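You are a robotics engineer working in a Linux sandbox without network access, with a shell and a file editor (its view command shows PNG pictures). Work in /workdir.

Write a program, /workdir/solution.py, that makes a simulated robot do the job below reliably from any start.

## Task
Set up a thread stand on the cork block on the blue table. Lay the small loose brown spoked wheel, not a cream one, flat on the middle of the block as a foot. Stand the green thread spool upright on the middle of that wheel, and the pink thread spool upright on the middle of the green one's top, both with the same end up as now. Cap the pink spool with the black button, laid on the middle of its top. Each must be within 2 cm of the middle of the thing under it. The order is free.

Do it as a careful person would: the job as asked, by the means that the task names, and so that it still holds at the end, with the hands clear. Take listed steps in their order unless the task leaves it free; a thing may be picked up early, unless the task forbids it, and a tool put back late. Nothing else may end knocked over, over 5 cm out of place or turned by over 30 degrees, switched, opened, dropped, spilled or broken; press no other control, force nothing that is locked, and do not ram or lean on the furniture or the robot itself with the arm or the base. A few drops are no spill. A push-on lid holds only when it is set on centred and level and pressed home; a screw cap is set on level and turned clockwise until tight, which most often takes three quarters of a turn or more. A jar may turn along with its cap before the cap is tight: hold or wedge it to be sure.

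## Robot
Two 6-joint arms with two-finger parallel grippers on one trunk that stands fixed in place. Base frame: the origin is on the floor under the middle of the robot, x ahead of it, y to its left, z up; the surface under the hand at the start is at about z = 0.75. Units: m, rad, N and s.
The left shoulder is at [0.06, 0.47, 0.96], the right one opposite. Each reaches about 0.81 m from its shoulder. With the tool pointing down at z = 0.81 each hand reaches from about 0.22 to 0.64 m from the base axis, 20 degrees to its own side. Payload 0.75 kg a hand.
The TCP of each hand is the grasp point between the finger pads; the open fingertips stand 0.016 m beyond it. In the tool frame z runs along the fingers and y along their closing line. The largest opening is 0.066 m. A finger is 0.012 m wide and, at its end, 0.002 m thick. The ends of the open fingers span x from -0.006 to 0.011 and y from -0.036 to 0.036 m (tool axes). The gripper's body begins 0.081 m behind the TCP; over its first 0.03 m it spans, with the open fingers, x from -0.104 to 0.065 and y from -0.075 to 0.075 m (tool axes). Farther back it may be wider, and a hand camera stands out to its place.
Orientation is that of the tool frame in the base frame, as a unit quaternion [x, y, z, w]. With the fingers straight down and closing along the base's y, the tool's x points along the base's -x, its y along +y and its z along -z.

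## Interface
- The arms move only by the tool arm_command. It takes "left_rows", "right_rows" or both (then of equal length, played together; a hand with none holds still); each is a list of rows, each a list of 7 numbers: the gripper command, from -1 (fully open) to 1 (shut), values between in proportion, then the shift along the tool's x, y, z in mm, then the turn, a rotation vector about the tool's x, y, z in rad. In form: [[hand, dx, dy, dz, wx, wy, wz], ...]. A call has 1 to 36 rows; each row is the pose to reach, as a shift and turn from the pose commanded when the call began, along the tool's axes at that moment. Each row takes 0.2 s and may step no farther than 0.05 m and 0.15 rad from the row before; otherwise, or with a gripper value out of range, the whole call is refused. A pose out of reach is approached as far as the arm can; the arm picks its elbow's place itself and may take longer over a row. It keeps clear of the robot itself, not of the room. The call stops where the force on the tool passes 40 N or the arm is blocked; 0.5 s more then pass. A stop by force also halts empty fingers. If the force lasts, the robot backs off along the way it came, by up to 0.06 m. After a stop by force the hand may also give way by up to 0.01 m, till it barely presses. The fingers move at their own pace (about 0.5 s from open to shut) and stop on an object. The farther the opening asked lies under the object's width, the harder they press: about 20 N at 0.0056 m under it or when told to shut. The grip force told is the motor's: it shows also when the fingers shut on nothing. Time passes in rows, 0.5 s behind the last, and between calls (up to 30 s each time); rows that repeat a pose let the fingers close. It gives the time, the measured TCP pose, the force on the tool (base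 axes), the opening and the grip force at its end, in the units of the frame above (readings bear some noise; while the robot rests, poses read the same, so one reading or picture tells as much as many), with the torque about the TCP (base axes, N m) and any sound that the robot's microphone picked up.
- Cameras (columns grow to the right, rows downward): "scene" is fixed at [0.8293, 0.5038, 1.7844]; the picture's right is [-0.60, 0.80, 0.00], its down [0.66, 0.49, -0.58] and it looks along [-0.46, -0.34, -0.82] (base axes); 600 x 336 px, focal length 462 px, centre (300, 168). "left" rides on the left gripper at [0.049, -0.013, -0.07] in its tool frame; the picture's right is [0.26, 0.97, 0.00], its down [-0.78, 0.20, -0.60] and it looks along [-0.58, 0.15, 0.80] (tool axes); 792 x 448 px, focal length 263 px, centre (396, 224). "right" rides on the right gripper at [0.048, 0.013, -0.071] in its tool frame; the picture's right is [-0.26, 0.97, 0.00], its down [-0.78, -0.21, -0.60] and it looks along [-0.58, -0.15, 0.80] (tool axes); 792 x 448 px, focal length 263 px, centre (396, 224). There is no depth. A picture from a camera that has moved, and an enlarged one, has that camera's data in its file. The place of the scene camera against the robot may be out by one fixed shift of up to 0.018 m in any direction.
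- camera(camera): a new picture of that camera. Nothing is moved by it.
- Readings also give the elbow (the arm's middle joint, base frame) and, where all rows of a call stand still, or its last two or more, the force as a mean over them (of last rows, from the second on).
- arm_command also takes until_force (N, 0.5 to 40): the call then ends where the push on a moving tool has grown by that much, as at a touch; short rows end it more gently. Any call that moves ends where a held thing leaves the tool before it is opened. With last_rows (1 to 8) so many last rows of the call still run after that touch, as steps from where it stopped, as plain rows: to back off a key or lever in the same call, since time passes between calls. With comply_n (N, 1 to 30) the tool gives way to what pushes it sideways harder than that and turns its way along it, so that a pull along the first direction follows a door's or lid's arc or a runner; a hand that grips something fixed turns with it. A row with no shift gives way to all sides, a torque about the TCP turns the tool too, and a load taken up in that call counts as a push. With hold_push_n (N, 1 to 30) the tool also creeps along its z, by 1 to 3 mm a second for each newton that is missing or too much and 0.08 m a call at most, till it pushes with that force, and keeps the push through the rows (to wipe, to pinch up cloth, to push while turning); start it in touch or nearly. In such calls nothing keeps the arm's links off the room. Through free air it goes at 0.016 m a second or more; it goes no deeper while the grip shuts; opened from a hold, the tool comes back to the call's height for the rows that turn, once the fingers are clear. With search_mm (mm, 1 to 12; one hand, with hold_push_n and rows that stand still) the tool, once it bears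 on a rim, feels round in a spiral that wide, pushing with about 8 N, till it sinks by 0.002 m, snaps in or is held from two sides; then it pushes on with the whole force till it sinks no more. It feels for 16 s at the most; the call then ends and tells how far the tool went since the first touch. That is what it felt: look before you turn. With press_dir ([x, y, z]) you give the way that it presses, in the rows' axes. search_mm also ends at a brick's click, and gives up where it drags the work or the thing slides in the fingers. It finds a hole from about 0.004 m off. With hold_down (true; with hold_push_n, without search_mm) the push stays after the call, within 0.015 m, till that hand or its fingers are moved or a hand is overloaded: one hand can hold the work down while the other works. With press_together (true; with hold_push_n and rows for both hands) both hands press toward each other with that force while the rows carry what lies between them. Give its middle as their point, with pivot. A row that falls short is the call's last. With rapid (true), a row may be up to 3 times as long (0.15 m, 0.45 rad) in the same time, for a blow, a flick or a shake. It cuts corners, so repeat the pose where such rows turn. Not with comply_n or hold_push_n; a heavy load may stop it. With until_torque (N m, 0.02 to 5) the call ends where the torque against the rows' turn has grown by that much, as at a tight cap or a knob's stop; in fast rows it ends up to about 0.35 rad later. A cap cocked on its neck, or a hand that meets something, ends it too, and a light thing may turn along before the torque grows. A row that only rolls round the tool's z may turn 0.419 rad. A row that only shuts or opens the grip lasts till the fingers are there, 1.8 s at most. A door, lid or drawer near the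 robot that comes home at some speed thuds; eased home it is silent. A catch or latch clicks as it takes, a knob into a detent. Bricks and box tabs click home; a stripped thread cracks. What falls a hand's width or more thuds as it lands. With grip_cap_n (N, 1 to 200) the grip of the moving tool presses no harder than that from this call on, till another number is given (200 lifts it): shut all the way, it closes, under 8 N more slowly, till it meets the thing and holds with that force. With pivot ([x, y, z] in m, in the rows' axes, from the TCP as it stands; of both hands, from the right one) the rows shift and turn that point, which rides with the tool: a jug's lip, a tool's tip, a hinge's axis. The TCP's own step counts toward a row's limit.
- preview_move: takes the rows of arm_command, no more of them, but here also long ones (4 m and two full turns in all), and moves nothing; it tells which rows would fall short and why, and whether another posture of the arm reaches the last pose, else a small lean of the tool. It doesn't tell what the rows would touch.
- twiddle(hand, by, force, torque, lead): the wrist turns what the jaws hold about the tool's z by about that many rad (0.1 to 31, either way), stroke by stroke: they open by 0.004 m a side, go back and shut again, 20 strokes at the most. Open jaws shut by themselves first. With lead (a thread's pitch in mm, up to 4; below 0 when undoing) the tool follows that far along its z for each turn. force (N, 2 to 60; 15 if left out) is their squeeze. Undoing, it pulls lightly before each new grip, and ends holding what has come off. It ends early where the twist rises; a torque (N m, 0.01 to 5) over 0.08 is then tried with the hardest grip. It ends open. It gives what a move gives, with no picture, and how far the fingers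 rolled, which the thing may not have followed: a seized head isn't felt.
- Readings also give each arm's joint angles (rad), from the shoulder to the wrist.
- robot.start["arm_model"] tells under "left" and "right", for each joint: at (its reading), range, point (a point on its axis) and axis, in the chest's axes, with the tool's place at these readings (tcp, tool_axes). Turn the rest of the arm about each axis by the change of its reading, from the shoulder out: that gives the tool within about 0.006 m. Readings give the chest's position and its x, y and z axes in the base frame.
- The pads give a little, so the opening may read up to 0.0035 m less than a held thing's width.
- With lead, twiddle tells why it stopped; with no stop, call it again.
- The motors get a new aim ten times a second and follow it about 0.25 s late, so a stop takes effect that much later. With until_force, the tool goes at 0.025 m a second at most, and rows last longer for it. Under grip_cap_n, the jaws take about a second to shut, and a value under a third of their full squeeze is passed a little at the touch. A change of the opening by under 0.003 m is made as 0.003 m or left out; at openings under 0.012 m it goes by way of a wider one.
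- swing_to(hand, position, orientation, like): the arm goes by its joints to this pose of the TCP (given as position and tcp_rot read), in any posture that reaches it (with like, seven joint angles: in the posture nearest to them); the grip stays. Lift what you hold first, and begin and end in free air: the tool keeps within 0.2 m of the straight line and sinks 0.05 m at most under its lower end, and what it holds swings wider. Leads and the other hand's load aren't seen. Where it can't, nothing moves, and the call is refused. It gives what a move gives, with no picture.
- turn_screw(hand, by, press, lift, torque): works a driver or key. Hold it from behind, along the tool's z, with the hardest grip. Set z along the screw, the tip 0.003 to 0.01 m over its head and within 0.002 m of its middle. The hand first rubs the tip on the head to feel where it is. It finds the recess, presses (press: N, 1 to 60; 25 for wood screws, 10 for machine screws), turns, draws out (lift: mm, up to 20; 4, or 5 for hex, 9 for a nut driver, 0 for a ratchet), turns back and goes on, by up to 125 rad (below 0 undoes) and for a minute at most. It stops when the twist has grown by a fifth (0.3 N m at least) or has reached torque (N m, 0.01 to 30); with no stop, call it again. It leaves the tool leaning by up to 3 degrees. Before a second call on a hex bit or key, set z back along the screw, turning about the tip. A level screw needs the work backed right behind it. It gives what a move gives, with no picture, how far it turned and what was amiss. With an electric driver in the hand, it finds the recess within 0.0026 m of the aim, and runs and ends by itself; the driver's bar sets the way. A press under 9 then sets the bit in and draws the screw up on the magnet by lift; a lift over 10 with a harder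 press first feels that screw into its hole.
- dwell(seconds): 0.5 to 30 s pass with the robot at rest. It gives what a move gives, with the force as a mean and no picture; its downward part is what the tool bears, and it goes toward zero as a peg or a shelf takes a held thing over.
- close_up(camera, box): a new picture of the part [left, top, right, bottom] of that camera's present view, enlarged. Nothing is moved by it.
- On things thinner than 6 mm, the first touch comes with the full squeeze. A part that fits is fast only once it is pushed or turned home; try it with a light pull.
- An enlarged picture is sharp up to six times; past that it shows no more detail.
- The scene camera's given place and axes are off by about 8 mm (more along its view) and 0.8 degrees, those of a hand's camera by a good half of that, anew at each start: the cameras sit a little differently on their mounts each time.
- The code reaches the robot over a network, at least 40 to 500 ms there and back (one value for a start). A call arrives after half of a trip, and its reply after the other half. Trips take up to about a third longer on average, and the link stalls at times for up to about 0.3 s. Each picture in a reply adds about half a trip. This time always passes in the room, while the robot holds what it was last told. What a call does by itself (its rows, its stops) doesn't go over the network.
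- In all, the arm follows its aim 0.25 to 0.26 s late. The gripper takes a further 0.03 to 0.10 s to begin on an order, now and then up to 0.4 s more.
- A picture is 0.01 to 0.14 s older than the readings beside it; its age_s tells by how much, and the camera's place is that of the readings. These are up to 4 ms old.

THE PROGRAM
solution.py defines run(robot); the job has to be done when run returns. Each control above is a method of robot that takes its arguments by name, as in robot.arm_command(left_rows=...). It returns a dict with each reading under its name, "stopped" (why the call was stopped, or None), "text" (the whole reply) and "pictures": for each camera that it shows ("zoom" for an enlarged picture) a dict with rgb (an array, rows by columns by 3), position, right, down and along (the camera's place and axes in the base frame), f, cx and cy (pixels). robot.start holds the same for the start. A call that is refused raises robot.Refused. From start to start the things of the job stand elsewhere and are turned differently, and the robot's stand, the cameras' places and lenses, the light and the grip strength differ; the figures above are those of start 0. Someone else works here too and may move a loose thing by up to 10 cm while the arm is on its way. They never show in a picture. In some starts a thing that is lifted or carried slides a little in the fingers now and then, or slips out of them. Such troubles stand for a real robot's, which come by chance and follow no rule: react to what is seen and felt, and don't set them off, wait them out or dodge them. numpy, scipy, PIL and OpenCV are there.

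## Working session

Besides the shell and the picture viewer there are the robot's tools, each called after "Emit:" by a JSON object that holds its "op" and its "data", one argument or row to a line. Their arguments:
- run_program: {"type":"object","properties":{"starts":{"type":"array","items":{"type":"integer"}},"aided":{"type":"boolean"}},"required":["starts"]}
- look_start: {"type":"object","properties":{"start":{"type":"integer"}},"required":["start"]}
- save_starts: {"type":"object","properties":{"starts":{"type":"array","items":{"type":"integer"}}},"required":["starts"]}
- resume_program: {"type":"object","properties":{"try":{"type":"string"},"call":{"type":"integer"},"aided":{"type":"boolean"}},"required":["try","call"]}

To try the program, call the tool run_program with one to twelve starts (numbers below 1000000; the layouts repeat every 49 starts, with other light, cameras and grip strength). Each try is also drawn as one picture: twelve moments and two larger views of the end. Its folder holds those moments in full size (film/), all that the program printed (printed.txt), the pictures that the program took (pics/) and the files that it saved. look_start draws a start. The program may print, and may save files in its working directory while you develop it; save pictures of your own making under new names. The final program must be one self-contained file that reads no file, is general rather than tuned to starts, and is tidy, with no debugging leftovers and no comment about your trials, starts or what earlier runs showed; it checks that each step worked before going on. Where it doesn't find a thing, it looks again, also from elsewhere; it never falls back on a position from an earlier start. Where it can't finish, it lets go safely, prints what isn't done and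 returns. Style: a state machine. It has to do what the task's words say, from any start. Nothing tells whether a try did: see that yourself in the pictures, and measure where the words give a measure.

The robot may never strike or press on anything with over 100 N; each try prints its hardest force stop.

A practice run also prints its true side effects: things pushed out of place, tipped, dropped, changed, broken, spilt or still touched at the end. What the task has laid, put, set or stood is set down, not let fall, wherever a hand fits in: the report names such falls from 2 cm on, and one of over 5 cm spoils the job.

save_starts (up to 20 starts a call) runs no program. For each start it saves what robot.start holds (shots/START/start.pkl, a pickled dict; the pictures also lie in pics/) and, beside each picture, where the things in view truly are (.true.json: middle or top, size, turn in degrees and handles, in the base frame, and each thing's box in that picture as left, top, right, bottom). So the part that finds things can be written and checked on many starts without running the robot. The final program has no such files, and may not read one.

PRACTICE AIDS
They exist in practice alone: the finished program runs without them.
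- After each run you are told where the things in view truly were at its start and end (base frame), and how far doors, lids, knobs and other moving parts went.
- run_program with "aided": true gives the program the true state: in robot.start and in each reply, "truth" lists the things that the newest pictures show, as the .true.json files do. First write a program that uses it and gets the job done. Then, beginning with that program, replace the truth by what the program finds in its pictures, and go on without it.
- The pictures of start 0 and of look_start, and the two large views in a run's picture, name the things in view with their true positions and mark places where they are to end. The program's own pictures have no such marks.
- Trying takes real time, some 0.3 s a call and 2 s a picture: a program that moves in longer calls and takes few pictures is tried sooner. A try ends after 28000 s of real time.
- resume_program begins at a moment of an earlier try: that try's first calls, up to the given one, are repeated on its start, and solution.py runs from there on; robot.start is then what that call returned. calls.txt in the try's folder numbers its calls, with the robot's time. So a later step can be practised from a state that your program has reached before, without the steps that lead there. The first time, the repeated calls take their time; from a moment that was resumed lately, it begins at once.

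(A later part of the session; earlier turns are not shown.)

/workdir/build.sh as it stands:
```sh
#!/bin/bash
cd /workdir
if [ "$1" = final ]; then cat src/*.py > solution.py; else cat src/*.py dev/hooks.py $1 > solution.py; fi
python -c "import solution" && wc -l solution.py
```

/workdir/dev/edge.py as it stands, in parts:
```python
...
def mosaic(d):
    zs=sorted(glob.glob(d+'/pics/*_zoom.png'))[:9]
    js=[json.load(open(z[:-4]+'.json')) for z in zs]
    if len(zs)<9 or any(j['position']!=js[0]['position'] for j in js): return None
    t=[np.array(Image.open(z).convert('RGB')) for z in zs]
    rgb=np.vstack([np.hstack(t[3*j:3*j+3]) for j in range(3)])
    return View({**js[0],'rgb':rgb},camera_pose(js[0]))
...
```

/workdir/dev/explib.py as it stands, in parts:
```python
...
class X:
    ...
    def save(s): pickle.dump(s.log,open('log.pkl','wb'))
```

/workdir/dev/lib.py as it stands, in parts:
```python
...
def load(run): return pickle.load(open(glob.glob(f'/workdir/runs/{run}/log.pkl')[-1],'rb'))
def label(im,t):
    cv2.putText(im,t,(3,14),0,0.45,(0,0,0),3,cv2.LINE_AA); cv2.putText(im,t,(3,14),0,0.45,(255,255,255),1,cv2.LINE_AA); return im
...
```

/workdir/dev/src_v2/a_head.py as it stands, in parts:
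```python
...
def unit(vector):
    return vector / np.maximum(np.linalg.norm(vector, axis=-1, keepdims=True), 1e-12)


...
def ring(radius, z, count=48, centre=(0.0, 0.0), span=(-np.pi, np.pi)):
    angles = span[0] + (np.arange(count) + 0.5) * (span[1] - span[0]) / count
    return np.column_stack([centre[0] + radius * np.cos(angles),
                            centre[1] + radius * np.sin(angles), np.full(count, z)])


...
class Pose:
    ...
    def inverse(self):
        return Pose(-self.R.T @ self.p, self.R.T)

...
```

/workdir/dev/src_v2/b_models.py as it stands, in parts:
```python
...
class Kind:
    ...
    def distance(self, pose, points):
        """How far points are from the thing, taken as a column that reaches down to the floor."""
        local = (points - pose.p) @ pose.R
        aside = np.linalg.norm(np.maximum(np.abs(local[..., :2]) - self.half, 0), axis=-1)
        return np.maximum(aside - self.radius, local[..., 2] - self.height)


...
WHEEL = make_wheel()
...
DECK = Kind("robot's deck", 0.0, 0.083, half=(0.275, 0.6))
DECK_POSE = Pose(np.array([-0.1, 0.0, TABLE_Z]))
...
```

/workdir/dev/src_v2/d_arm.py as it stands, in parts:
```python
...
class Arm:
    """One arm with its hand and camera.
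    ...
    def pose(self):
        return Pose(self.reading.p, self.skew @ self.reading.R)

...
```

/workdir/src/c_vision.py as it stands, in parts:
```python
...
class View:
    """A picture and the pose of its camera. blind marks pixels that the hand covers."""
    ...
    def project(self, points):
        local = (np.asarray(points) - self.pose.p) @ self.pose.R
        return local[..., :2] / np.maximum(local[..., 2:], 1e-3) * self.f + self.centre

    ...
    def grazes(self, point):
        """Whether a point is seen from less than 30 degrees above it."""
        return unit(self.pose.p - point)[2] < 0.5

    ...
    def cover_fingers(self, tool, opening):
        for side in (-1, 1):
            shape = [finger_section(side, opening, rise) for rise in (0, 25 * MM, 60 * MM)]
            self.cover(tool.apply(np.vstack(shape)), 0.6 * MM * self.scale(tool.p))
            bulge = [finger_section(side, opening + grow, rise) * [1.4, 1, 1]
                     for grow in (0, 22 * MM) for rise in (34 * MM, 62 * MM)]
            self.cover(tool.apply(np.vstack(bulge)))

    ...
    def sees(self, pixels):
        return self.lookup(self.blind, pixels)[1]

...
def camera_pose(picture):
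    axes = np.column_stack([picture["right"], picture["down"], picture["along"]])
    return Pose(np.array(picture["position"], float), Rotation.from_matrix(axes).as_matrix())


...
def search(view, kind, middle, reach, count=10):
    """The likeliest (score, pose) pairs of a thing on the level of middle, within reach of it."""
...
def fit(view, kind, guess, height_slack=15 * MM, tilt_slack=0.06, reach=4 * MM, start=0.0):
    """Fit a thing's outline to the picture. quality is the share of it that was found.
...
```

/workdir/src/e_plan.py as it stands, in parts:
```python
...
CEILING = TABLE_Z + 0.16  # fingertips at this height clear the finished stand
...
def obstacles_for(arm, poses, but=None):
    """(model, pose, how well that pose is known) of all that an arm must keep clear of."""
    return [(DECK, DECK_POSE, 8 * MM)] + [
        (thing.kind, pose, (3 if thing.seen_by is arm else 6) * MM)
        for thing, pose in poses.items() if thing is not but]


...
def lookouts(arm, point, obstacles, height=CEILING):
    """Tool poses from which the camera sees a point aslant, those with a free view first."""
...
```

Emit:
{"op": "resume_program", "data": {
  "try": "018_start47",
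  "call": 139
}}

```text
start 47: the program ran to its end; ended at 372 s after 71 calls; force stops 0; side effects: none; picture: runs/024_start47/film.png
truly, at the start (base frame, m): spare wheel middle [0.329, -0.015, 0.751], turned -16.0 degrees; sanding block middle [0.427, 0.045, 0.765], turned -107.0 degrees; thread spool middle [0.33, 0.038, 0.771], turned 60.0 degrees; thread spool middle [0.437, -0.198, 0.771], turned 137.0 degrees; button middle [0.423, -0.242, 0.752], turned -165.0 degrees; button middle [0.4, -0.3, 0.752], turned -90.0 degrees; display base middle [0.555, -0.205, 0.756], turned -90.0 degrees; plywood sheet middle [0.625, 0.015, 0.751], turned -8.0 degrees; hub disc middle [0.666, 0.046, 0.751], turned -8.0 degrees; spoked wheel middle [0.604, 0.268, 0.751], turned 6.0 degrees; axle bar middle [0.583, 0.33, 0.751], turned -80.0 degrees; tin of beeswax middle [0.73, -0.17, 0.762], turned -90.0 degrees; spoked wheel middle [0.653, 0.268, 0.751], turned 10.0 degrees
truly, at the end (base frame, m): spare wheel middle [0.424, 0.046, 0.781], turned 9.0 degrees; sanding block middle [0.427, 0.045, 0.765], turned -107.0 degrees; thread spool middle [0.425, 0.044, 0.804], turned 69.0 degrees; thread spool middle [0.424, 0.045, 0.847], turned -171.0 degrees; button middle [0.425, 0.045, 0.87], turned -84.0 degrees; kitchen scale tare button middle [0.534, -0.635, 0.909], slid to -0.0 (shut 0.0, open 0.002); button middle [0.4, -0.3, 0.752], turned -90.0 degrees; kitchen scale middle [0.62, -0.58, 0.899], turned -90.0 degrees; front bumper middle [0.543, 0.377, 0.751], turned -12.0 degrees; wood chip middle [0.528, 0.324, 0.751], turned -102.0 degrees; rear bumper middle [0.567, 0.41, 0.751], turned -49.0 degrees; hub disc middle [0.586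, 0.433, 0.751], turned -25.0 degrees; side panel middle [0.635, 0.49, 0.807], turned 18.0 degrees; plywood trial strip middle [0.505, -0.81, 0.891], turned -90.0 degrees
truly, parts that move: left cupboard door turns from 0 (shut) to 108 (open) degrees: 0 at the start, 0 to 0 on the way, 0 at the end; kitchen scale tare button slides from 0 (shut) to 2 (open) mm: -0 at the start, -0 to -0 on the way, -0 at the end
approach black button right [ 0.453 -0.31   0.769] lean 27 heading -23
The thread stand is built. Off the middle: brown wheel 0.0 mm, green spool 1.9 mm, pink spool 3.6 mm, black button 0.9 mm
```

```bash
cd /workdir; ./build.sh final; cmp solution.py dev/solution_v3.py && echo same; python3 - <<'EOF'
import glob,json
for f in sorted(glob.glob('/workdir/runs/024_start47/pics/*_zoom.json')):
    if json.load(open(f))['position'][2]>1.3: print(f)
EOF
```

```text
1691 solution.py
same
/workdir/runs/024_start47/pics/178_zoom.json
/workdir/runs/024_start47/pics/179_zoom.json
/workdir/runs/024_start47/pics/180_zoom.json
/workdir/runs/024_start47/pics/181_zoom.json
/workdir/runs/024_start47/pics/182_zoom.json
/workdir/runs/024_start47/pics/183_zoom.json
/workdir/runs/024_start47/pics/184_zoom.json
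/workdir/runs/024_start47/pics/185_zoom.json
/workdir/runs/024_start47/pics/186_zoom.json
/workdir/runs/024_start47/pics/202_zoom.json
```

View /workdir/runs/024_start47/pics/202_zoom.png

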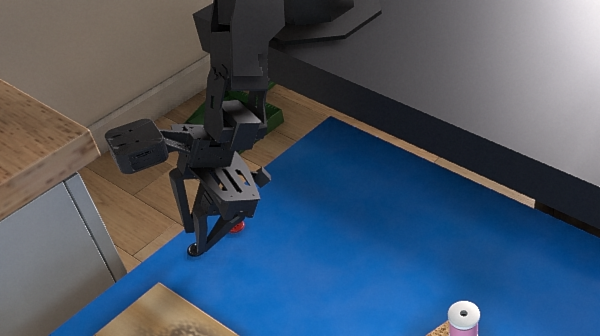

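Emit:
{"op": "run_program", "data": {
  "starts": [81,82,84,86,88,89,90,91,92,93,94,96]
}}

```text
start 81: the program ran to its end; ended at 364 s after 196 calls; force stops 0; side effects: none; picture: runs/025_start81/film.png
truly, at the start (base frame, m): spare wheel middle [0.269, 0.045, 0.751], turned 46.0 degrees; sanding block middle [0.496, 0.108, 0.765], turned 39.0 degrees; thread spool middle [0.321, 0.077, 0.771], turned -106.0 degrees; thread spool middle [0.3, -0.031, 0.771], turned -71.0 degrees; button middle [0.444, -0.041, 0.752], turned -164.0 degrees; button middle [0.4, -0.176, 0.752], turned -90.0 degrees; wood chip middle [0.528, 0.274, 0.751], turned -102.0 degrees; front bumper middle [0.543, 0.327, 0.751], turned -12.0 degrees; display base middle [0.555, -0.255, 0.756], turned -90.0 degrees; axle bar middle [0.583, 0.28, 0.751], turned -80.0 degrees; rear bumper middle [0.567, 0.36, 0.751], turned -49.0 degrees; hub disc middle [0.594, 0.322, 0.751], turned -132.0 degrees; plywood sheet middle [0.625, -0.035, 0.751], turned -8.0 degrees; spoked wheel middle [0.604, 0.218, 0.751], turned 6.0 degrees; nose panel middle [0.612, 0.29, 0.751], turned -101.0 degrees; hub disc middle [0.586, 0.383, 0.751], turned -25.0 degrees
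truly, at the end (base frame, m): spare wheel middle [0.496, 0.109, 0.781], turned 38.0 degrees; sanding block middle [0.496, 0.108, 0.765], turned 39.0 degrees; thread spool middle [0.496, 0.109, 0.804], turned -89.0 degrees; thread spool middle [0.497, 0.109, 0.847], turned -47.0 degrees; button middle [0.497, 0.108, 0.87], turned -151.0 degrees; kitchen scale middle [0.62, -0.63, 0.899], turned -90.0 degrees; front bumper middle [0.543, 0.327, 0.751], turned -12.0 degrees; button middle [0.4, -0.176, 0.752], turned -90.0 degrees; rear bumper middle [0.567, 0.36, 0.751], turned -49.0 degrees; side panel middle [0.635, 0.44, 0.807], turned 18.0 degrees; wood chip middle [0.528, 0.274, 0.751], turned -102.0 degrees; hub disc middle [0.586, 0.383, 0.751], turned -25.0 degrees
CARRY: the left arm was stopped: stopped in row 15 (left hand): the held thing left the tool; the commanded pose is now the measured one
The thread stand is built. Off the middle: brown wheel 0.7 mm, green spool 0.4 mm, pink spool 1.0 mm, black button 0.9 mm

start 82: the program ran to its end; ended at 305 s after 175 calls; force stops 0; side effects: none; picture: runs/025_start82/film.png
truly, at the start (base frame, m): spare wheel middle [0.378, -0.122, 0.751], turned -91.0 degrees; sanding block middle [0.419, 0.082, 0.765], turned -59.0 degrees; thread spool middle [0.287, 0.028, 0.771], turned -48.0 degrees; thread spool middle [0.452, -0.091, 0.771], turned 129.0 degrees; button middle [0.425, -0.182, 0.752], turned 126.0 degrees; button middle [0.391, -0.23, 0.752], turned -90.0 degrees; display base middle [0.505, -0.255, 0.756], turned -90.0 degrees; tin of beeswax middle [0.68, -0.22, 0.762], turned -90.0 degrees; kitchen scale middle [0.57, -0.63, 0.899], turned -90.0 degrees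; plywood sheet middle [0.575, -0.035, 0.751], turned -8.0 degrees; kitchen scale tare button middle [0.484, -0.685, 0.909], slid to -0.0 (shut 0.0, open 0.002); spoked wheel middle [0.554, 0.218, 0.751], turned 6.0 degrees
truly, at the end (base frame, m): spare wheel middle [0.419, 0.081, 0.781], turned -50.0 degrees; sanding block middle [0.419, 0.082, 0.765], turned -59.0 degrees; thread spool middle [0.419, 0.08, 0.804], turned -32.0 degrees; thread spool middle [0.42, 0.08, 0.847], turned 112.0 degrees; button middle [0.421, 0.08, 0.87], turned 176.0 degrees; kitchen scale middle [0.57, -0.63, 0.899], turned -90.0 degrees; button middle [0.391, -0.23, 0.752], turned -90.0 degrees; front bumper middle [0.493, 0.327, 0.751], turned -12.0 degrees; side panel middle [0.585, 0.44, 0.807], turned 18.0 degrees; rear bumper middle [0.517, 0.36, 0.751], turned -49.0 degrees; hub disc middle [0.536, 0.383, 0.751], turned -25.0 degrees; wood chip middle [0.478, 0.274, 0.751], turned -102.0 degrees; windscreen frame middle [0.585, 0.468, 0.789], turned 108.0 degrees; side panel middle [0.58, 0.456, 0.757], turned 18.0 degrees; dashboard middle [0.566, 0.391, 0.751], turned -109.0 degrees; display base middle [0.505, -0.255, 0.756], turned -90.0 degrees
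truly, parts that move: kitchen scale tare button slides from 0 (shut) to 2 (open) mm: -0 at the start, -0 to -0 on the way, -0 at the end
The thread stand is built. Off the middle: brown wheel 0.4 mm, green spool 1.3 mm, pink spool 0.2 mm, black button 1.9 mm

start 84: the program ran to its end; ended at 337 s after 193 calls; force stops 0; side effects: none; picture: runs/025_start84/film.png
truly, at the start (base frame, m): spare wheel middle [0.294, 0.031, 0.751], turned 91.0 degrees; sanding block middle [0.471, 0.231, 0.765], turned 117.0 degrees; thread spool middle [0.485, 0.346, 0.771], turned 71.0 degrees; thread spool middle [0.465, -0.031, 0.771], turned 33.0 degrees; button middle [0.48, 0.003, 0.752], turned -90.0 degrees; front bumper middle [0.593, 0.377, 0.751], turned -12.0 degrees; axle bar middle [0.633, 0.33, 0.751], turned -80.0 degrees; spoked wheel middle [0.654, 0.268, 0.751], turned 6.0 degrees; rear bumper middle [0.617, 0.41, 0.751], turned -49.0 degrees; hub disc middle [0.644, 0.372, 0.751], turned -132.0 degrees; nose panel middle [0.662, 0.34, 0.751], turned -101.0 degrees; hub disc middle [0.636, 0.433, 0.751], turned -25.0 degrees; seat side middle [0.692, 0.324, 0.751], turned -68.0 degrees; floor plate middle [0.697, 0.301, 0.754], turned -123.0 degrees; spoked wheel middle [0.703, 0.268, 0.751], turned 10.0 degrees; dashboard middle [0.666, 0.441, 0.751], turned -109.0 degrees
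truly, at the end (base frame, m): spare wheel middle [0.471, 0.229, 0.781], turned 122.0 degrees; sanding block middle [0.471, 0.231, 0.765], turned 117.0 degrees; thread spool middle [0.47, 0.23, 0.804], turned 59.0 degrees; thread spool middle [0.47, 0.229, 0.847], turned 53.0 degrees; button middle [0.47, 0.229, 0.87], turned -72.0 degrees; kitchen scale tare button middle [0.584, -0.635, 0.909], slid to -0.0 (shut 0.0, open 0.002); kitchen scale middle [0.67, -0.58, 0.899], turned -90.0 degrees
truly, parts that move: kitchen scale tare button slides from 0 (shut) to 2 (open) mm: -0 at the start, -0 to -0 on the way, -0 at the end
APPROACH: the green spool is no longer where it was
SIGHT: the green spool is not where it was
The thread stand is built. Off the middle: brown wheel 0.7 mm, green spool 0.9 mm, pink spool 1.7 mm, black button 0.5 mm

start 86: the program ran to its end; ended at 351 s after 172 calls; force stops 0; side effects: none; picture: runs/025_start86/film.png
truly, at the start (base frame, m): spare wheel middle [0.399, -0.115, 0.751], turned 163.0 degrees; sanding block middle [0.494, -0.032, 0.765], turned 90.0 degrees; thread spool middle [0.428, 0.144, 0.771], turned 148.0 degrees; thread spool middle [0.342, -0.1, 0.771], turned -118.0 degrees; button middle [0.435, -0.226, 0.752], turned 141.0 degrees; front bumper middle [0.543, 0.277, 0.751], turned -12.0 degrees; axle bar middle [0.583, 0.23, 0.751], turned -80.0 degrees; spoked wheel middle [0.604, 0.168, 0.751], turned 6.0 degrees; button middle [0.4, -0.319, 0.752], turned -90.0 degrees; hub disc middle [0.594, 0.272, 0.751], turned -132.0 degrees; nose panel middle [0.612, 0.24, 0.751], turned -101.0 degrees; rear bumper middle [0.567, 0.31, 0.751], turned -49.0 degrees; floor plate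 middle [0.647, 0.201, 0.754], turned -123.0 degrees; seat side middle [0.642, 0.224, 0.751], turned -68.0 degrees; spoked wheel middle [0.653, 0.169, 0.751], turned 10.0 degrees; hub disc middle [0.586, 0.333, 0.751], turned -25.0 degrees
truly, at the end (base frame, m): spare wheel middle [0.493, -0.032, 0.781], turned 87.0 degrees; sanding block middle [0.494, -0.032, 0.765], turned 90.0 degrees; thread spool middle [0.493, -0.032, 0.804], turned 96.0 degrees; thread spool middle [0.492, -0.033, 0.847], turned -146.0 degrees; button middle [0.494, -0.034, 0.87], turned 122.0 degrees; button middle [0.4, -0.319, 0.752], turned -90.0 degrees; kitchen scale middle [0.62, -0.68, 0.899], turned -90.0 degrees; display base middle [0.555, -0.305, 0.756], turned -90.0 degrees; side panel middle [0.635, 0.39, 0.807], turned 18.0 degrees; front bumper middle [0.543, 0.277, 0.751], turned -12.0 degrees; rear bumper middle [0.567, 0.31, 0.751], turned -49.0 degrees
The thread stand is built. Off the middle: brown wheel 2.1 mm, green spool 1.7 mm, pink spool 1.2 mm, black button 2.1 mm

start 88: the program ran to its end; ended at 313 s after 175 calls; force stops 0; side effects: none; picture: runs/025_start88/film.png
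truly, at the start (base frame, m): spare wheel middle [0.293, 0.061, 0.751], turned -7.0 degrees; sanding block middle [0.442, 0.088, 0.765], turned -116.0 degrees; thread spool middle [0.286, 0.179, 0.771], turned 65.0 degrees; thread spool middle [0.235, -0.025, 0.771], turned 140.0 degrees; button middle [0.392, -0.14, 0.752], turned -90.0 degrees; button middle [0.362, -0.23, 0.752], turned -90.0 degrees; front bumper middle [0.543, 0.327, 0.751], turned -12.0 degrees; axle bar middle [0.583, 0.28, 0.751], turned -80.0 degrees; spoked wheel middle [0.604, 0.218, 0.751], turned 6.0 degrees; display base middle [0.555, -0.255, 0.756], turned -90.0 degrees; plywood sheet middle [0.625, -0.035, 0.751], turned -8.0 degrees; hub disc middle [0.594, 0.322, 0.751], turned -132.0 degrees; rear bumper middle [0.567, 0.36, 0.751], turned -49.0 degrees; nose panel middle [0.612, 0.29, 0.751], turned -101.0 degrees; floor plate middle [0.647, 0.251, 0.754], turned -123.0 degrees; seat side middle [0.642, 0.274, 0.751], turned -68.0 degrees
truly, at the end (base frame, m): spare wheel middle [0.44, 0.088, 0.781], turned 8.0 degrees; sanding block middle [0.442, 0.088, 0.765], turned -116.0 degrees; thread spool middle [0.44, 0.088, 0.804], turned 72.0 degrees; thread spool middle [0.44, 0.089, 0.847], turned -122.0 degrees; button middle [0.439, 0.088, 0.87], turned -79.0 degrees; kitchen scale tare button middle [0.534, -0.685, 0.909], slid to -0.0 (shut 0.0, open 0.002); button middle [0.362, -0.23, 0.752], turned -90.0 degrees; kitchen scale middle [0.62, -0.63, 0.899], turned -90.0 degrees; front bumper middle [0.543, 0.327, 0.751], turned -12.0 degrees; rear bumper middle [0.567, 0.36, 0.751], turned -49.0 degrees; wood chip middle [0.528, 0.274, 0.751], turned -102.0 degrees
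truly, parts that move: kitchen scale tare button slides from 0 (shut) to 2 (open) mm: -0 at the start, -0 to -0 on the way, -0 at the end
APPROACH: the black button is no longer where it was
The thread stand is built. Off the middle: brown wheel 1.5 mm, green spool 0.4 mm, pink spool 0.8 mm, black button 1.5 mm

start 89: the program ran to its end; ended at 679 s after 301 calls; force stops 0; side effects: none; picture: runs/025_start89/film.png
truly, at the start (base frame, m): spare wheel middle [0.253, -0.148, 0.751], turned 20.0 degrees; sanding block middle [0.442, 0.105, 0.765], turned -94.0 degrees; thread spool middle [0.373, 0.082, 0.771], turned -152.0 degrees; thread spool middle [0.344, -0.176, 0.771], turned 82.0 degrees; button middle [0.427, -0.148, 0.752], turned -121.0 degrees; button middle [0.4, -0.268, 0.752], turned -90.0 degrees; plywood sheet middle [0.625, 0.015, 0.751], turned -8.0 degrees; display base middle [0.555, -0.205, 0.756], turned -90.0 degrees; spoked wheel middle [0.604, 0.268, 0.751], turned 6.0 degrees; hub disc middle [0.666, 0.046, 0.751], turned -8.0 degrees; axle bar middle [0.583, 0.33, 0.751], turned -80.0 degrees; front bumper middle [0.543, 0.377, 0.751], turned -12.0 degrees; spoked wheel middle [0.653, 0.268, 0.751], turned 10.0 degrees; floor plate middle [0.647, 0.301, 0.754], turned -123.0 degrees; nose panel middle [0.612, 0.34, 0.751], turned -101.0 degrees; hub disc middle [0.594, 0.372, 0.751], turned -132.0 degrees
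truly, at the end (base frame, m): spare wheel middle [0.442, 0.104, 0.781], turned 53.0 degrees; sanding block middle [0.443, 0.104, 0.765], turned -94.0 degrees; thread spool middle [0.442, 0.104, 0.804], turned -174.0 degrees; thread spool middle [0.442, 0.104, 0.847], turned 124.0 degrees; button middle [0.444, 0.105, 0.87], turned -151.0 degrees; kitchen scale tare button middle [0.534, -0.635, 0.909], slid to -0.0 (shut 0.0, open 0.002); button middle [0.4, -0.268, 0.752], turned -90.0 degrees; kitchen scale middle [0.62, -0.58, 0.899], turned -90.0 degrees; front bumper middle [0.543, 0.377, 0.751], turned -12.0 degrees; wood chip middle [0.528, 0.324, 0.751], turned -102.0 degrees; rear bumper middle [0.567, 0.41, 0.751], turned -49.0 degrees; hub disc middle [0.586, 0.433, 0.751], turned -25.0 degrees; side panel middle [0.635, 0.49, 0.807], turned 18.0 degrees; plywood trial strip middle [0.505, -0.81, 0.891], turned -90.0 degrees
truly, parts that move: kitchen scale tare button slides from 0 (shut) to 2 (open) mm: -0 at the start, -0 to -0 on the way, -0 at the end
FIND: the brown wheel is nowhere to be seen
FIND: the brown wheel is nowhere to be seen
CARRY: the left arm was stopped: stopped in row 21 (left hand): the held thing left the tool; the commanded pose is now the measured one
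APPROACH: the pink spool is no longer where it was
The thread stand is built. Off the middle: brown wheel 0.5 mm, green spool 0.5 mm, pink spool 0.6 mm, black button 1.4 mm

start 90: the program ran to its end; ended at 275 s after 160 calls; force stops 0; side effects: none; picture: runs/025_start90/film.png
truly, at the start (base frame, m): spare wheel middle [0.322, 0.002, 0.751], turned -80.0 degrees; sanding block middle [0.541, 0.101, 0.765], turned 100.0 degrees; thread spool middle [0.261, 0.096, 0.771], turned 116.0 degrees; thread spool middle [0.374, -0.028, 0.771], turned -128.0 degrees; button middle [0.423, -0.047, 0.752], turned -153.0 degrees; front bumper middle [0.543, 0.327, 0.751], turned -12.0 degrees; axle bar middle [0.583, 0.28, 0.751], turned -80.0 degrees; button middle [0.4, -0.157, 0.752], turned -90.0 degrees; spoked wheel middle [0.604, 0.218, 0.751], turned 6.0 degrees; hub disc middle [0.594, 0.322, 0.751], turned -132.0 degrees; rear bumper middle [0.567, 0.36, 0.751], turned -49.0 degrees; nose panel middle [0.612, 0.29, 0.751], turned -101.0 degrees; floor plate middle [0.647, 0.251, 0.754], turned -123.0 degrees; seat side middle [0.642, 0.274, 0.751], turned -68.0 degrees; hub disc middle [0.586, 0.383, 0.751], turned -25.0 degrees; spoked wheel middle [0.653, 0.218, 0.751], turned 10.0 degrees
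truly, at the end (base frame, m): spare wheel middle [0.539, 0.1, 0.781], turned -102.0 degrees; sanding block middle [0.541, 0.101, 0.765], turned 100.0 degrees; thread spool middle [0.539, 0.099, 0.804], turned -174.0 degrees; thread spool middle [0.538, 0.098, 0.847], turned -90.0 degrees; button middle [0.539, 0.098, 0.87], turned -136.0 degrees; kitchen scale tare button middle [0.534, -0.685, 0.909], slid to -0.0 (shut 0.0, open 0.002); kitchen scale middle [0.62, -0.63, 0.899], turned -90.0 degrees; front bumper middle [0.543, 0.327, 0.751], turned -12.0 degrees; rear bumper middle [0.567, 0.36, 0.751], turned -49.0 degrees; side panel middle [0.635, 0.44, 0.807], turned 18.0 degrees; hub disc middle [0.586, 0.383, 0.751], turned -25.0 degrees; button middle [0.4, -0.157, 0.752], turned -90.0 degrees
truly, parts that move: kitchen scale tare button slides from 0 (shut) to 2 (open) mm: -0 at the start, -0 to -0 on the way, -0 at the end
The thread stand is built. Off the middle: brown wheel 1.4 mm, green spool 2.0 mm, pink spool 0.8 mm, black button 1.1 mm

start 91: the program ran to its end; ended at 332 s after 192 calls; force stops 0; side effects: none; picture: runs/025_start91/film.png
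truly, at the start (base frame, m): spare wheel middle [0.306, 0.225, 0.751], turned -127.0 degrees; sanding block middle [0.519, 0.166, 0.765], turned -148.0 degrees; thread spool middle [0.362, 0.397, 0.771], turned 50.0 degrees; thread spool middle [0.378, -0.032, 0.771], turned 126.0 degrees; button middle [0.43, -0.015, 0.752], turned -90.0 degrees; button middle [0.4, -0.105, 0.752], turned -90.0 degrees; front bumper middle [0.543, 0.327, 0.751], turned -12.0 degrees; rear bumper middle [0.567, 0.36, 0.751], turned -49.0 degrees; side panel middle [0.635, 0.44, 0.807], turned 18.0 degrees; hub disc middle [0.586, 0.383, 0.751], turned -25.0 degrees; hub disc middle [0.594, 0.322, 0.751], turned -132.0 degrees; axle bar middle [0.583, 0.28, 0.751], turned -80.0 degrees; dashboard middle [0.616, 0.391, 0.751], turned -109.0 degrees; windscreen frame middle [0.635, 0.468, 0.789], turned 108.0 degrees; plywood sheet middle [0.625, -0.035, 0.751], turned -8.0 degrees; nose panel middle [0.612, 0.29, 0.751], turned -101.0 degrees
truly, at the end (base frame, m): spare wheel middle [0.519, 0.167, 0.781], turned -135.0 degrees; sanding block middle [0.519, 0.166, 0.765], turned -148.0 degrees; thread spool middle [0.52, 0.168, 0.804], turned 29.0 degrees; thread spool middle [0.52, 0.168, 0.847], turned 151.0 degrees; button middle [0.521, 0.167, 0.87], turned -71.0 degrees; kitchen scale tare button middle [0.534, -0.685, 0.909], slid to -0.0 (shut 0.0, open 0.002); kitchen scale middle [0.62, -0.63, 0.899], turned -90.0 degrees; front bumper middle [0.543, 0.327, 0.751], turned -12.0 degrees; rear bumper middle [0.567, 0.36, 0.751], turned -49.0 degrees; wood chip middle [0.528, 0.274, 0.751], turned -102.0 degrees; side panel middle [0.635, 0.44, 0.807], turned 18.0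 degrees; hub disc middle [0.586, 0.383, 0.751], turned -25.0 degrees
truly, parts that move: kitchen scale tare button slides from 0 (shut) to 2 (open) mm: -0 at the start, -0 to -0 on the way, -0 at the end
CARRY: the left arm was stopped: stopped in row 12 (left hand): the held thing left the tool; the commanded pose is now the measured one
The thread stand is built. Off the middle: brown wheel 1.1 mm, green spool 1.2 mm, pink spool 0.3 mm, black button 1.3 mm

start 92: the program ran to its end; ended at 320 s after 189 calls; force stops 0; side effects: none; picture: runs/025_start92/film.png
truly, at the start (base frame, m): spare wheel middle [0.262, -0.047, 0.751], turned 157.0 degrees; sanding block middle [0.493, -0.014, 0.765], turned -34.0 degrees; thread spool middle [0.291, 0.172, 0.771], turned -106.0 degrees; thread spool middle [0.317, -0.161, 0.771], turned 130.0 degrees; button middle [0.377, -0.19, 0.752], turned -90.0 degrees; button middle [0.347, -0.28, 0.752], turned -90.0 degrees; front bumper middle [0.593, 0.277, 0.751], turned -12.0 degrees; spoked wheel middle [0.654, 0.168, 0.751], turned 6.0 degrees; axle bar middle [0.633, 0.23, 0.751], turned -80.0 degrees; display base middle [0.605, -0.305, 0.756], turned -90.0 degrees; hub disc middle [0.644, 0.272, 0.751], turned -132.0 degrees; rear bumper middle [0.617, 0.31, 0.751], turned -49.0 degrees; nose panel middle [0.662, 0.24, 0.751], turned -101.0 degrees; floor plate middle [0.697, 0.201, 0.754], turned -123.0 degrees; spoked wheel middle [0.703, 0.168, 0.751], turned 10.0 degrees; seat side middle [0.692, 0.224, 0.751], turned -68.0 degrees
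truly, at the end (base frame, m): spare wheel middle [0.491, -0.015, 0.781], turned -142.0 degrees; sanding block middle [0.493, -0.014, 0.765], turned -34.0 degrees; thread spool middle [0.491, -0.016, 0.804], turned -59.0 degrees; thread spool middle [0.491, -0.017, 0.847], turned 160.0 degrees; button middle [0.493, -0.017, 0.87], turned -57.0 degrees; button middle [0.347, -0.28, 0.752], turned -90.0 degrees
APPROACH: the pink spool is no longer where it was
The thread stand is built. Off the middle: brown wheel 3.0 mm, green spool 2.6 mm, pink spool 0.5 mm, black button 1.8 mm

start 93: the program ran to its end; ended at 258 s after 158 calls; force stops 0; side effects: none; picture: runs/025_start93/film.png
truly, at the start (base frame, m): spare wheel middle [0.239, 0.273, 0.751], turned 47.0 degrees; sanding block middle [0.504, 0.155, 0.765], turned -141.0 degrees; thread spool middle [0.251, 0.395, 0.771], turned 110.0 degrees; thread spool middle [0.28, 0.117, 0.771], turned -19.0 degrees; button middle [0.422, 0.05, 0.752], turned 146.0 degrees; button middle [0.4, -0.03, 0.752], turned -90.0 degrees; front bumper middle [0.543, 0.327, 0.751], turned -12.0 degrees; side panel middle [0.635, 0.44, 0.807], turned 18.0 degrees; rear bumper middle [0.567, 0.36, 0.751], turned -49.0 degrees; hub disc middle [0.586, 0.383, 0.751], turned -25.0 degrees; plywood sheet middle [0.625, -0.035, 0.751], turned -8.0 degrees; windscreen frame middle [0.635, 0.468, 0.789], turned 108.0 degrees; dashboard middle [0.616, 0.391, 0.751], turned -109.0 degrees; steering wheel middle [0.638, 0.454, 0.771], turned 108.0 degrees; side panel middle [0.63, 0.456, 0.757], turned 18.0 degrees; hub disc middle [0.594, 0.322, 0.751], turned -132.0 degrees
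truly, at the end (base frame, m): spare wheel middle [0.504, 0.157, 0.781], turned 176.0 degrees; sanding block middle [0.505, 0.156, 0.765], turned -141.0 degrees; thread spool middle [0.505, 0.157, 0.804], turned 169.0 degrees; thread spool middle [0.505, 0.157, 0.847], turned 3.0 degrees; button middle [0.505, 0.156, 0.87], turned 160.0 degrees; kitchen scale tare button middle [0.534, -0.685, 0.909], slid to -0.0 (shut 0.0, open 0.002); kitchen scale middle [0.62, -0.63, 0.899], turned -90.0 degrees; front bumper middle [0.543, 0.327, 0.751], turned -12.0 degrees; rear bumper middle [0.567, 0.36, 0.751], turned -49.0 degrees; wood chip middle [0.528, 0.274, 0.751], turned -102.0 degrees; side panel middle [0.635, 0.44, 0.807], turned 18.0 degrees; hub disc middle [0.586, 0.383, 0.751], turned -25.0 degrees
truly, parts that move: kitchen scale tare button slides from 0 (shut) to 2 (open) mm: -0 at the start, -0 to -0 on the way, -0 at the end
The thread stand is built. Off the middle: brown wheel 0.5 mm, green spool 1.2 mm, pink spool 0.5 mm, black button 0.6 mm

start 94: the program ran to its end; ended at 256 s after 159 calls; force stops 0; side effects: none; picture: runs/025_start94/film.png
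truly, at the start (base frame, m): spare wheel middle [0.245, 0.172, 0.751], turned -84.0 degrees; sanding block middle [0.524, 0.157, 0.765], turned -97.0 degrees; thread spool middle [0.449, 0.227, 0.771], turned 140.0 degrees; thread spool middle [0.371, 0.133, 0.771], turned 115.0 degrees; button middle [0.523, 0.049, 0.752], turned -12.0 degrees; button middle [0.4, -0.096, 0.752], turned -90.0 degrees; plywood sheet middle [0.625, -0.035, 0.751], turned -8.0 degrees; hub disc middle [0.666, -0.004, 0.751], turned -8.0 degrees; display base middle [0.555, -0.255, 0.756], turned -90.0 degrees; front bumper middle [0.543, 0.327, 0.751], turned -12.0 degrees; spoked wheel middle [0.604, 0.218, 0.751], turned 6.0 degrees; rear bumper middle [0.567, 0.36, 0.751], turned -49.0 degrees; hub disc middle [0.586, 0.383, 0.751], turned -25.0 degrees; axle bar middle [0.583, 0.28, 0.751], turned -80.0 degrees; hub disc middle [0.594, 0.322, 0.751], turned -132.0 degrees; side panel middle [0.635, 0.44, 0.807], turned 18.0 degrees
truly, at the end (base frame, m): spare wheel middle [0.523, 0.156, 0.781], turned 39.0 degrees; sanding block middle [0.524, 0.157, 0.765], turned -98.0 degrees; thread spool middle [0.524, 0.155, 0.804], turned 137.0 degrees; thread spool middle [0.523, 0.155, 0.847], turned 128.0 degrees; button middle [0.524, 0.155, 0.87], turned -34.0 degrees; kitchen scale tare button middle [0.534, -0.685, 0.909], slid to -0.0 (shut 0.0, open 0.002); kitchen scale middle [0.62, -0.63, 0.899], turned -90.0 degrees; front bumper middle [0.543, 0.327, 0.751], turned -12.0 degrees; rear bumper middle [0.567, 0.36, 0.751], turned -49.0 degrees; wood chip middle [0.528, 0.274, 0.751], turned -102.0 degrees; side panel middle [0.635, 0.44, 0.807], turned 18.0 degrees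; hub disc middle [0.586, 0.383, 0.751], turned -25.0 degrees
truly, parts that move: kitchen scale tare button slides from 0 (shut) to 2 (open) mm: -0 at the start, -0 to -0 on the way, -0 at the end
The thread stand is built. Off the middle: brown wheel 2.5 mm, green spool 0.9 mm, pink spool 0.6 mm, black button 0.5 mm

start 96: the program ran to its end; ended at 362 s after 184 calls; force stops 0; side effects: none; picture: runs/025_start96/film.png
truly, at the start (base frame, m): spare wheel middle [0.329, -0.015, 0.751], turned -16.0 degrees; sanding block middle [0.427, 0.045, 0.765], turned -107.0 degrees; thread spool middle [0.33, 0.038, 0.771], turned 60.0 degrees; thread spool middle [0.437, -0.198, 0.771], turned 137.0 degrees; button middle [0.423, -0.242, 0.752], turned -165.0 degrees; button middle [0.4, -0.3, 0.752], turned -90.0 degrees; kitchen scale middle [0.62, -0.58, 0.899], turned -90.0 degrees; display base middle [0.555, -0.205, 0.756], turned -90.0 degrees; kitchen scale tare button middle [0.534, -0.635, 0.909], slid to -0.0 (shut 0.0, open 0.002); tin of beeswax middle [0.73, -0.17, 0.762], turned -90.0 degrees; kitchen sponge middle [0.825, -0.285, 0.766]
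truly, at the end (base frame, m): spare wheel middle [0.425, 0.045, 0.781], turned 10.0 degrees; sanding block middle [0.427, 0.045, 0.765], turned -107.0 degrees; thread spool middle [0.425, 0.046, 0.804], turned 70.0 degrees; thread spool middle [0.425, 0.045, 0.847], turned -175.0 degrees; button middle [0.426, 0.046, 0.87], turned -103.0 degrees; kitchen scale tare button middle [0.534, -0.635, 0.909], slid to -0.0 (shut 0.0, open 0.002); button middle [0.4, -0.3, 0.752], turned -90.0 degrees; kitchen scale middle [0.62, -0.58, 0.899], turned -90.0 degrees; front bumper middle [0.543, 0.377, 0.751], turned -12.0 degrees; wood chip middle [0.528, 0.324, 0.751], turned -102.0 degrees; rear bumper middle [0.567, 0.41, 0.751], turned -49.0 degrees; hub disc middle [0.586, 0.433, 0.751], turned -25.0 degrees; side panel middle [0.635, 0.49, 0.807], turned 18.0 degrees; plywood trial strip middle [0.505, -0.81, 0.891], turned -90.0 degrees
truly, parts that move: kitchen scale tare button slides from 0 (shut) to 2 (open) mm: -0 at the start, -0 to -0 on the way, -0 at the end
APPROACH: the pink spool is no longer where it was
The thread stand is built. Off the middle: brown wheel 1.4 mm, green spool 0.3 mm, pink spool 1.5 mm, black button 0.8 mm
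```

```bash
cd /workdir/dev; cat > f89.py <<'EOF'
from edge import *
d='/workdir/runs/025_start89'; W=np.array([0.253,-0.148,0.75]); tiles=[]
start=pickle.load(open('/workdir/shots/40/start.pkl','rb'))
v=mosaic(d); im=v.rgb.copy(); cv2.circle(im,tuple(v.project(W).astype(int).tolist()),45,(255,255,0),4); tiles.append(label(cv2.resize(im,(396,224),interpolation=cv2.INTER_AREA),'scene'))
for f in sorted(glob.glob(d+'/pics/*_left.png')+glob.glob(d+'/pics/*_right.png'))[2:25]:
    h='left' if 'left' in f[-9:] else 'right'
    j=json.load(open(f[:-4]+'.json')); v=View({**j,'rgb':np.array(Image.open(f).convert('RGB'))},camera_pose(j))
    rd=Pose(np.array(start[h+'_position']),Rotation.from_quat(start[h+'_tcp_rot']).as_matrix())
    tool=v.pose@(rd.inverse()@camera_pose(start['pictures'][h])).inverse(); v.cover_fingers(tool,0.066)
    px=v.project(W); out=''
    if v.sees(px):
        c=search(v,WHEEL,W,0.05)[:2]
        out=[(round(sc,2),round(fit(v,WHEEL,g).quality,2),(fit(v,WHEEL,g).pose.p*1000).round()) for sc,g in c]
    print(f[-13:],v.pose.p,px.round(),bool(v.sees(px)),v.grazes(W),out)
    im=v.rgb.copy(); cv2.circle(im,tuple(np.clip(px,-999,2000).astype(int).tolist()),40,(255,255,0),3)
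    tiles.append(label(cv2.resize(im,(396,224),interpolation=cv2.INTER_AREA),f[-13:]))
Image.fromarray(np.vstack([np.hstack(tiles[i:i+4]) for i in range(0,24,4)])).save('f89.png')
EOF
python3 f89.py
```

```text
/028_left.png [0.14 0.37 1.02] [208. 219.] False True 
/030_left.png [0.25 0.34 1.02] [16. 92.] True True []
/033_left.png [0.38 0.32 1.02] [-462. -305.] False True 
038_right.png [ 0.17 -0.16  1.02] [296. -14.] False False 
040_right.png [ 0.28 -0.14  1.02] [ 379. -234.] False False 
043_right.png [ 0.41 -0.12  1.02] [  591. -1819.] False False 
047_right.png [0.35 0.01 0.97] [-16826. -72437.] False False 
/064_left.png [0.22 0.39 1.02] [344. 263.] True True []
/067_left.png [0.24 0.24 1.02] [-461. -476.] False False 
/069_left.png [0.38 0.21 1.02] [ -67141. -102941.] False False 
074_right.png [ 0.26 -0.19  1.02] [372. -25.] False False 
076_right.png [ 0.36 -0.19  1.02] [534. -93.] False False 
079_right.png [ 0.48 -0.18  1.02] [ 819. -372.] False False 
082_right.png [ 0.35 -0.01  0.97] [-14217. -70512.] False False 
/098_left.png [0.11 0.19 1.02] [-353. -399.] False False 
/102_left.png [0.32 0.38 1.02] [222. 224.] False True 
/104_left.png [0.44 0.37 1.02] [ 77. 155.] False True 
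108_right.png [ 0.11 -0.11  1.02] [302.  89.] True False [(0.54, 0.99, array([ 246., -166.,  740.])), (0.13, 0.29, array([ 234., -158.,  747.]))]
/112_left.png [0.35 0.17 0.98] [22. 34.] True False [(0.31, 0.3, array([ 256., -191.,  751.]))]
/115_left.png [ 0.2  -0.04  0.98] [408.  95.] True False [(0.69, 1.0, array([ 241., -151.,  752.])), (0.16, 0.29, array([ 232., -158.,  748.]))]
/149_left.png [0.34 0.17 0.98] [39. 14.] True False []
/152_left.png [0.33 0.15 0.98] [99. 42.] True False []
/173_left.png [0.41 0.11 0.89] [-321. -115.] False True 
```

View /workdir/dev/f89.png

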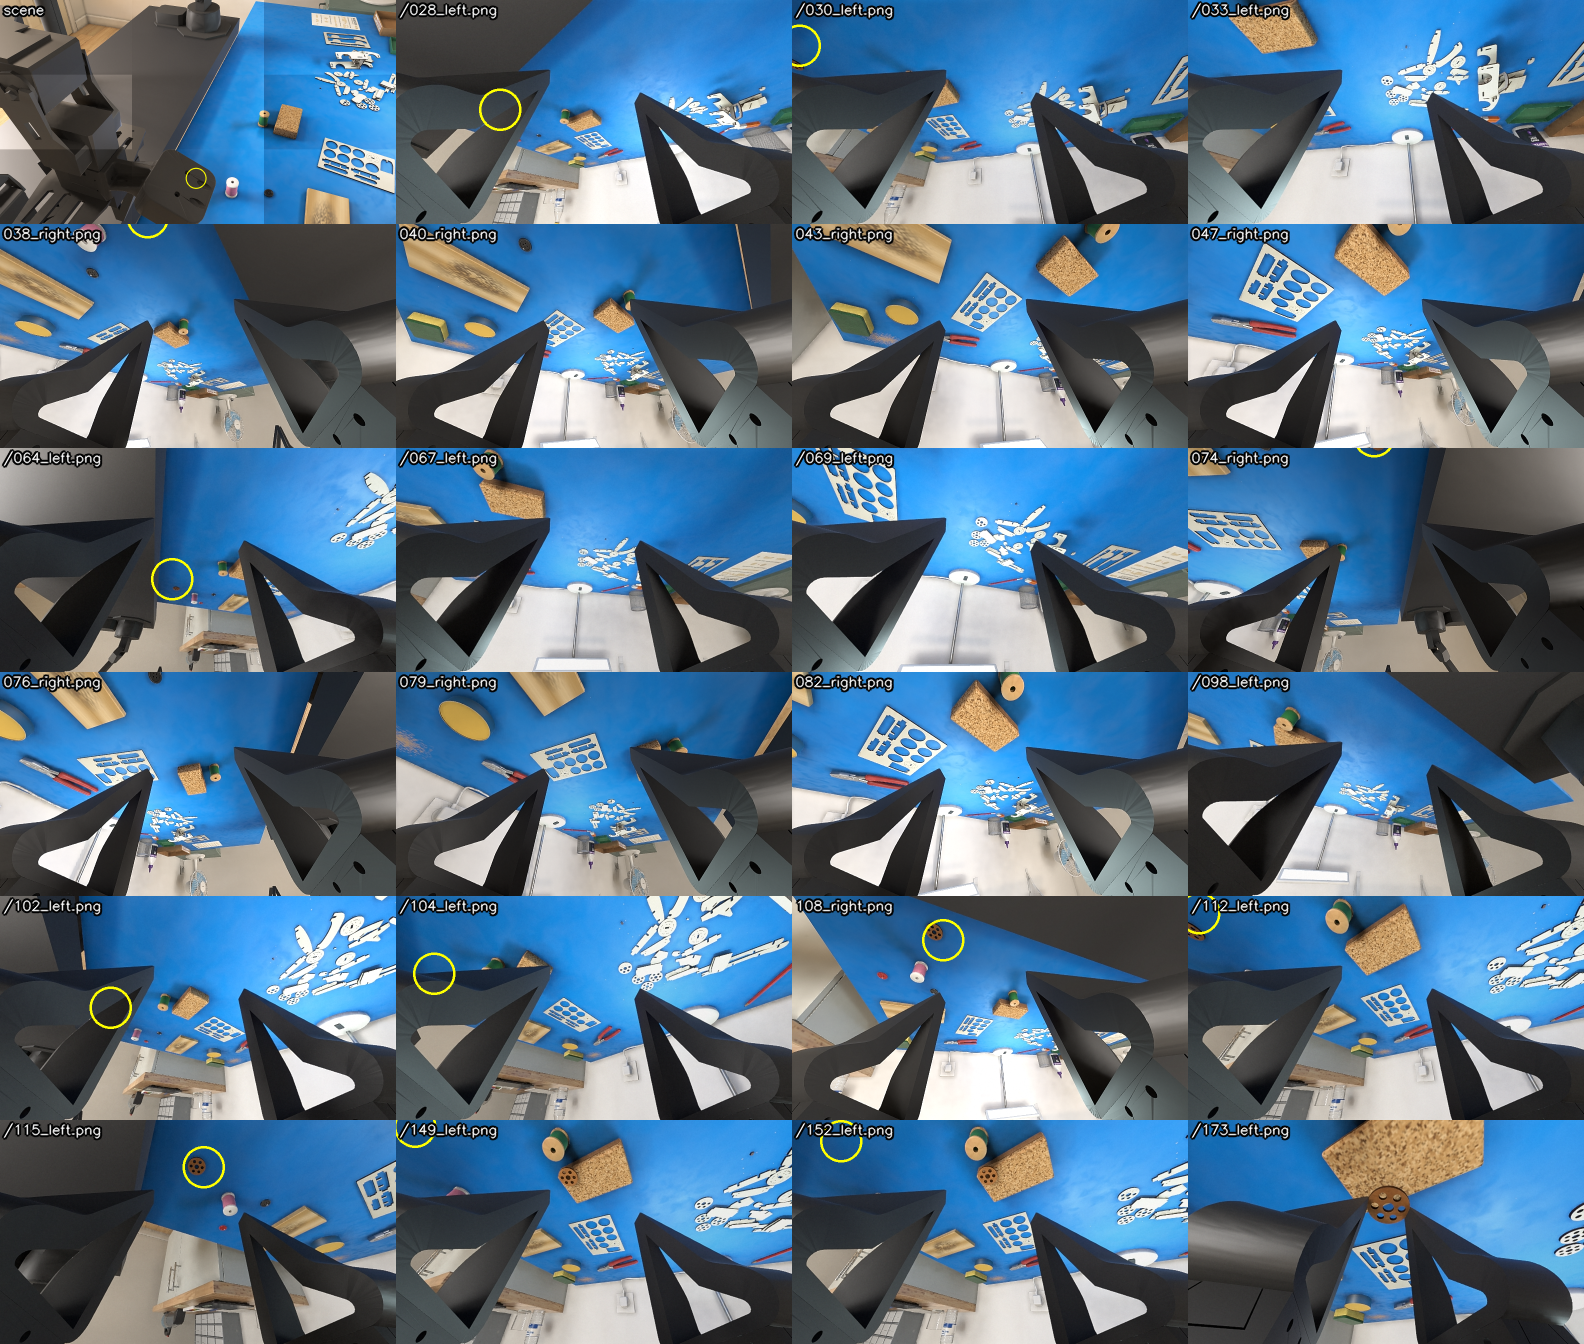

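```bash
cd /workdir/dev; cat > cov.py <<'EOF'
from edge import *
start=pickle.load(open('/workdir/shots/40/start.pkl','rb'))
class Rb: pass
rb=Rb(); rb.start=start
arms=[Arm(rb,'left'),Arm(rb,'right')]
xs=np.arange(0.2,0.621,0.02); ys=np.arange(0.5,-0.421,-0.02)
G=np.stack([*np.meshgrid(xs,ys,indexing='ij'),np.full((len(xs),len(ys)),0.75)],-1)
cache={}
def shows(point,choice):
    key=tuple(point)
    if key not in cache:
        first=arms[int(point[1]<0)]
        for arm in sorted(arms,key=lambda a:a is not first):
            poses=lookouts(arm,point,obstacles_for(arm,{}),CEILING+0.04)
            if poses: break
        cache[key]=arm,poses
    arm,poses=cache[key]
    if not poses: print('no lookout',point); return np.zeros(G.shape[:2],bool)
    tool=poses[choice%len(poses)]
    v=View(start['pictures'][arm.hand],tool@arm.mount); v.cover_fingers(tool,0.066)
    ok=np.ones(G.shape[:2],bool)
    for o in ring(0.03,0,6): ok&=v.sees(v.project(G+o))
    ray=v.pose.p-G
    ok&=unit(ray)[...,2]>0.6
    for s in np.linspace(0.02,0.6,20): ok&=DECK.distance(DECK_POSE,G+s*ray)>0
    return ok
def cover(points,choice): return sum(shows(np.array([x,y,0.75]),choice).astype(int) for x,y in points)
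def show(c):
    for row in c[::-1]: print('   '+''.join('.' if n==0 else str(min(n,9)) for n in row))
if __name__=='__main__':
    old=[(x,y) for y in (0.255,-0.045) for x in (0.24,0.38,0.52)]
    new=[(x,y) for y in (0.36,0.15,-0.07,-0.28) for x in (0.24,0.38,0.52)]
    new2=[(x,y) for y in (0.36,0.2,0.04,-0.12,-0.28) for x in (0.22,0.42)]
    new3=[(x,y) for y in (0.36,0.2,0.04,-0.12,-0.28) for x in (0.22,0.36,0.5)]
    for n,p in (('old',old),('new',new),('new2',new2),('new3',new3)):
        C=[cover(p,c) for c in range(5)]
        print(n,len(p),[round((c>0).mean(),2) for c in C],'two in a row',[round(((C[i]+C[(i+1)%5])>0).mean(),2) for i in range(5)])
        if n!='old': show(C[0])
EOF
python3 cov.py
```

```text
old 6 [np.float64(0.73), np.float64(0.61), np.float64(0.79), np.float64(0.67), np.float64(0.67)] two in a row [np.float64(0.75), np.float64(0.88), np.float64(0.88), np.float64(0.81), np.float64(0.86)]
new 12 [np.float64(0.96), np.float64(0.95), np.float64(0.97), np.float64(0.95), np.float64(0.94)] two in a row [np.float64(0.98), np.float64(0.98), np.float64(0.99), np.float64(1.0), np.float64(0.99)]
   11222222233321111112222222111111133333333222111
   11122233333322111111222221111111223333444331111
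   11124444444332111112222222211111223444444221111
   11123444444444322223322422211111224444433221112
   11123333444444423233333432221323444443333221122
   11123333334554333333344433233335555444443312122
   21123344444444443333444445543345544444443322222
   22223344444443334334555445554443444444442222322
   11111134433322222124444455554443344444321111222
   11111133444322222233335455433333233443221112222
   21111133344442223222235532222333234433321112222
   22111233333444444433344431122333344333311122222
   22221223333334454444344333222234433333222222222
   22222222333333344433443433322344333332222222221
   22222222233333323334444444333343333332222211111
   11111111112233222234445445553333333322111111111
   11111111111221111112444445553223333111111111111
   11111111111121111123334445444321221111111111111
   1111111111111211113333344443222111111111111111.
   11111111111111211233333322222221..1111111111...
   ..111111111111122332221211122221.1111111111....
   ................122221111111122..11111111......
new2 10 [np.float64(0.92), np.float64(0.88), np.float64(0.96), np.float64(0.89), np.float64(0.92)] two in a row [np.float64(0.95), np.float64(0.99), np.float64(0.98), np.float64(0.99), np.float64(0.99)]
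   ...122222321111222221....11211......222221111..
   ..1122222222221222222....122221...1222222111111
   11112222223222222222221.22222221111222222211112
   11112222223344222222222322222223222222222211121
   12122222223343333222223332222222222222222333331
   33222222222343334422223322222222222222233333331
   23333332223324444444344222222222243334444443222
   23333333223333344444432222222222333344444432222
   22223333222333335544442212222221223344443332222
   22222233222334444455532212222211233344433332221
   22222222122334444445542211222322333343333332221
   22222222111334444444444313323422333223333322221
   222222222112335444443343545444333222233333211..
   111111111111222344443445566655552222332221111..
   111111111111222222233334466664554322222211111..
   .1111111111122222223345556665344432222211111...
   .1111111111122222233344455334444433222111111...
   ..11111111112222223334443333344444332111111....
   ...1111111112222222334333322234444332111111....
   ...1111111111222221333333322233344331111111....
   ....11111111122222213333332223333441111111.....
   .....1111111122111111222232223322211111111.....
new3 15 [np.float64(0.95), np.float64(0.93), np.float64(0.98), np.float64(0.93), np.float64(0.95)] two in a row [np.float64(0.96), np.float64(0.99), np.float64(0.99), np.float64(0.99), np.float64(1.0)]
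   11122222233332333333323322222222222222222221222
   22222222333433333333323222222222222233333332222
   22223433333433333433321122222222212333443333321
   22333444445344334444311122243321112444443333321
   13334444444555456555421113444411124444444443332
   33234444444656557755552223444541334444454333332
   33334454445667666677666434445445455556555543433
   33444444335567666666767666655555555555555554433
   34444444333445666666678766665554644455555553222
   22333333222333345555666666666654564454444432221
   22223333222323334445666556666533454344444332221
   22222233222333333455443445444533444434433322221
   22222222322344544465433333344543344444333322211
   22222222223344454456552334444435344443333222211
   222222222222444444543423334444554554433322222..
   12222222222233444444446555445555534433322211...
   .1111111111233334444455566555655433333111111...
   ..11111111112222223334656765565544322111111....
   ...1111111112222221235555766655543222111111....
   ...1111111111222221244555655544444221111111....
   ....11111111122222224444553344444441111111.....
   .....1111111122111122333233334433321111111.....
```

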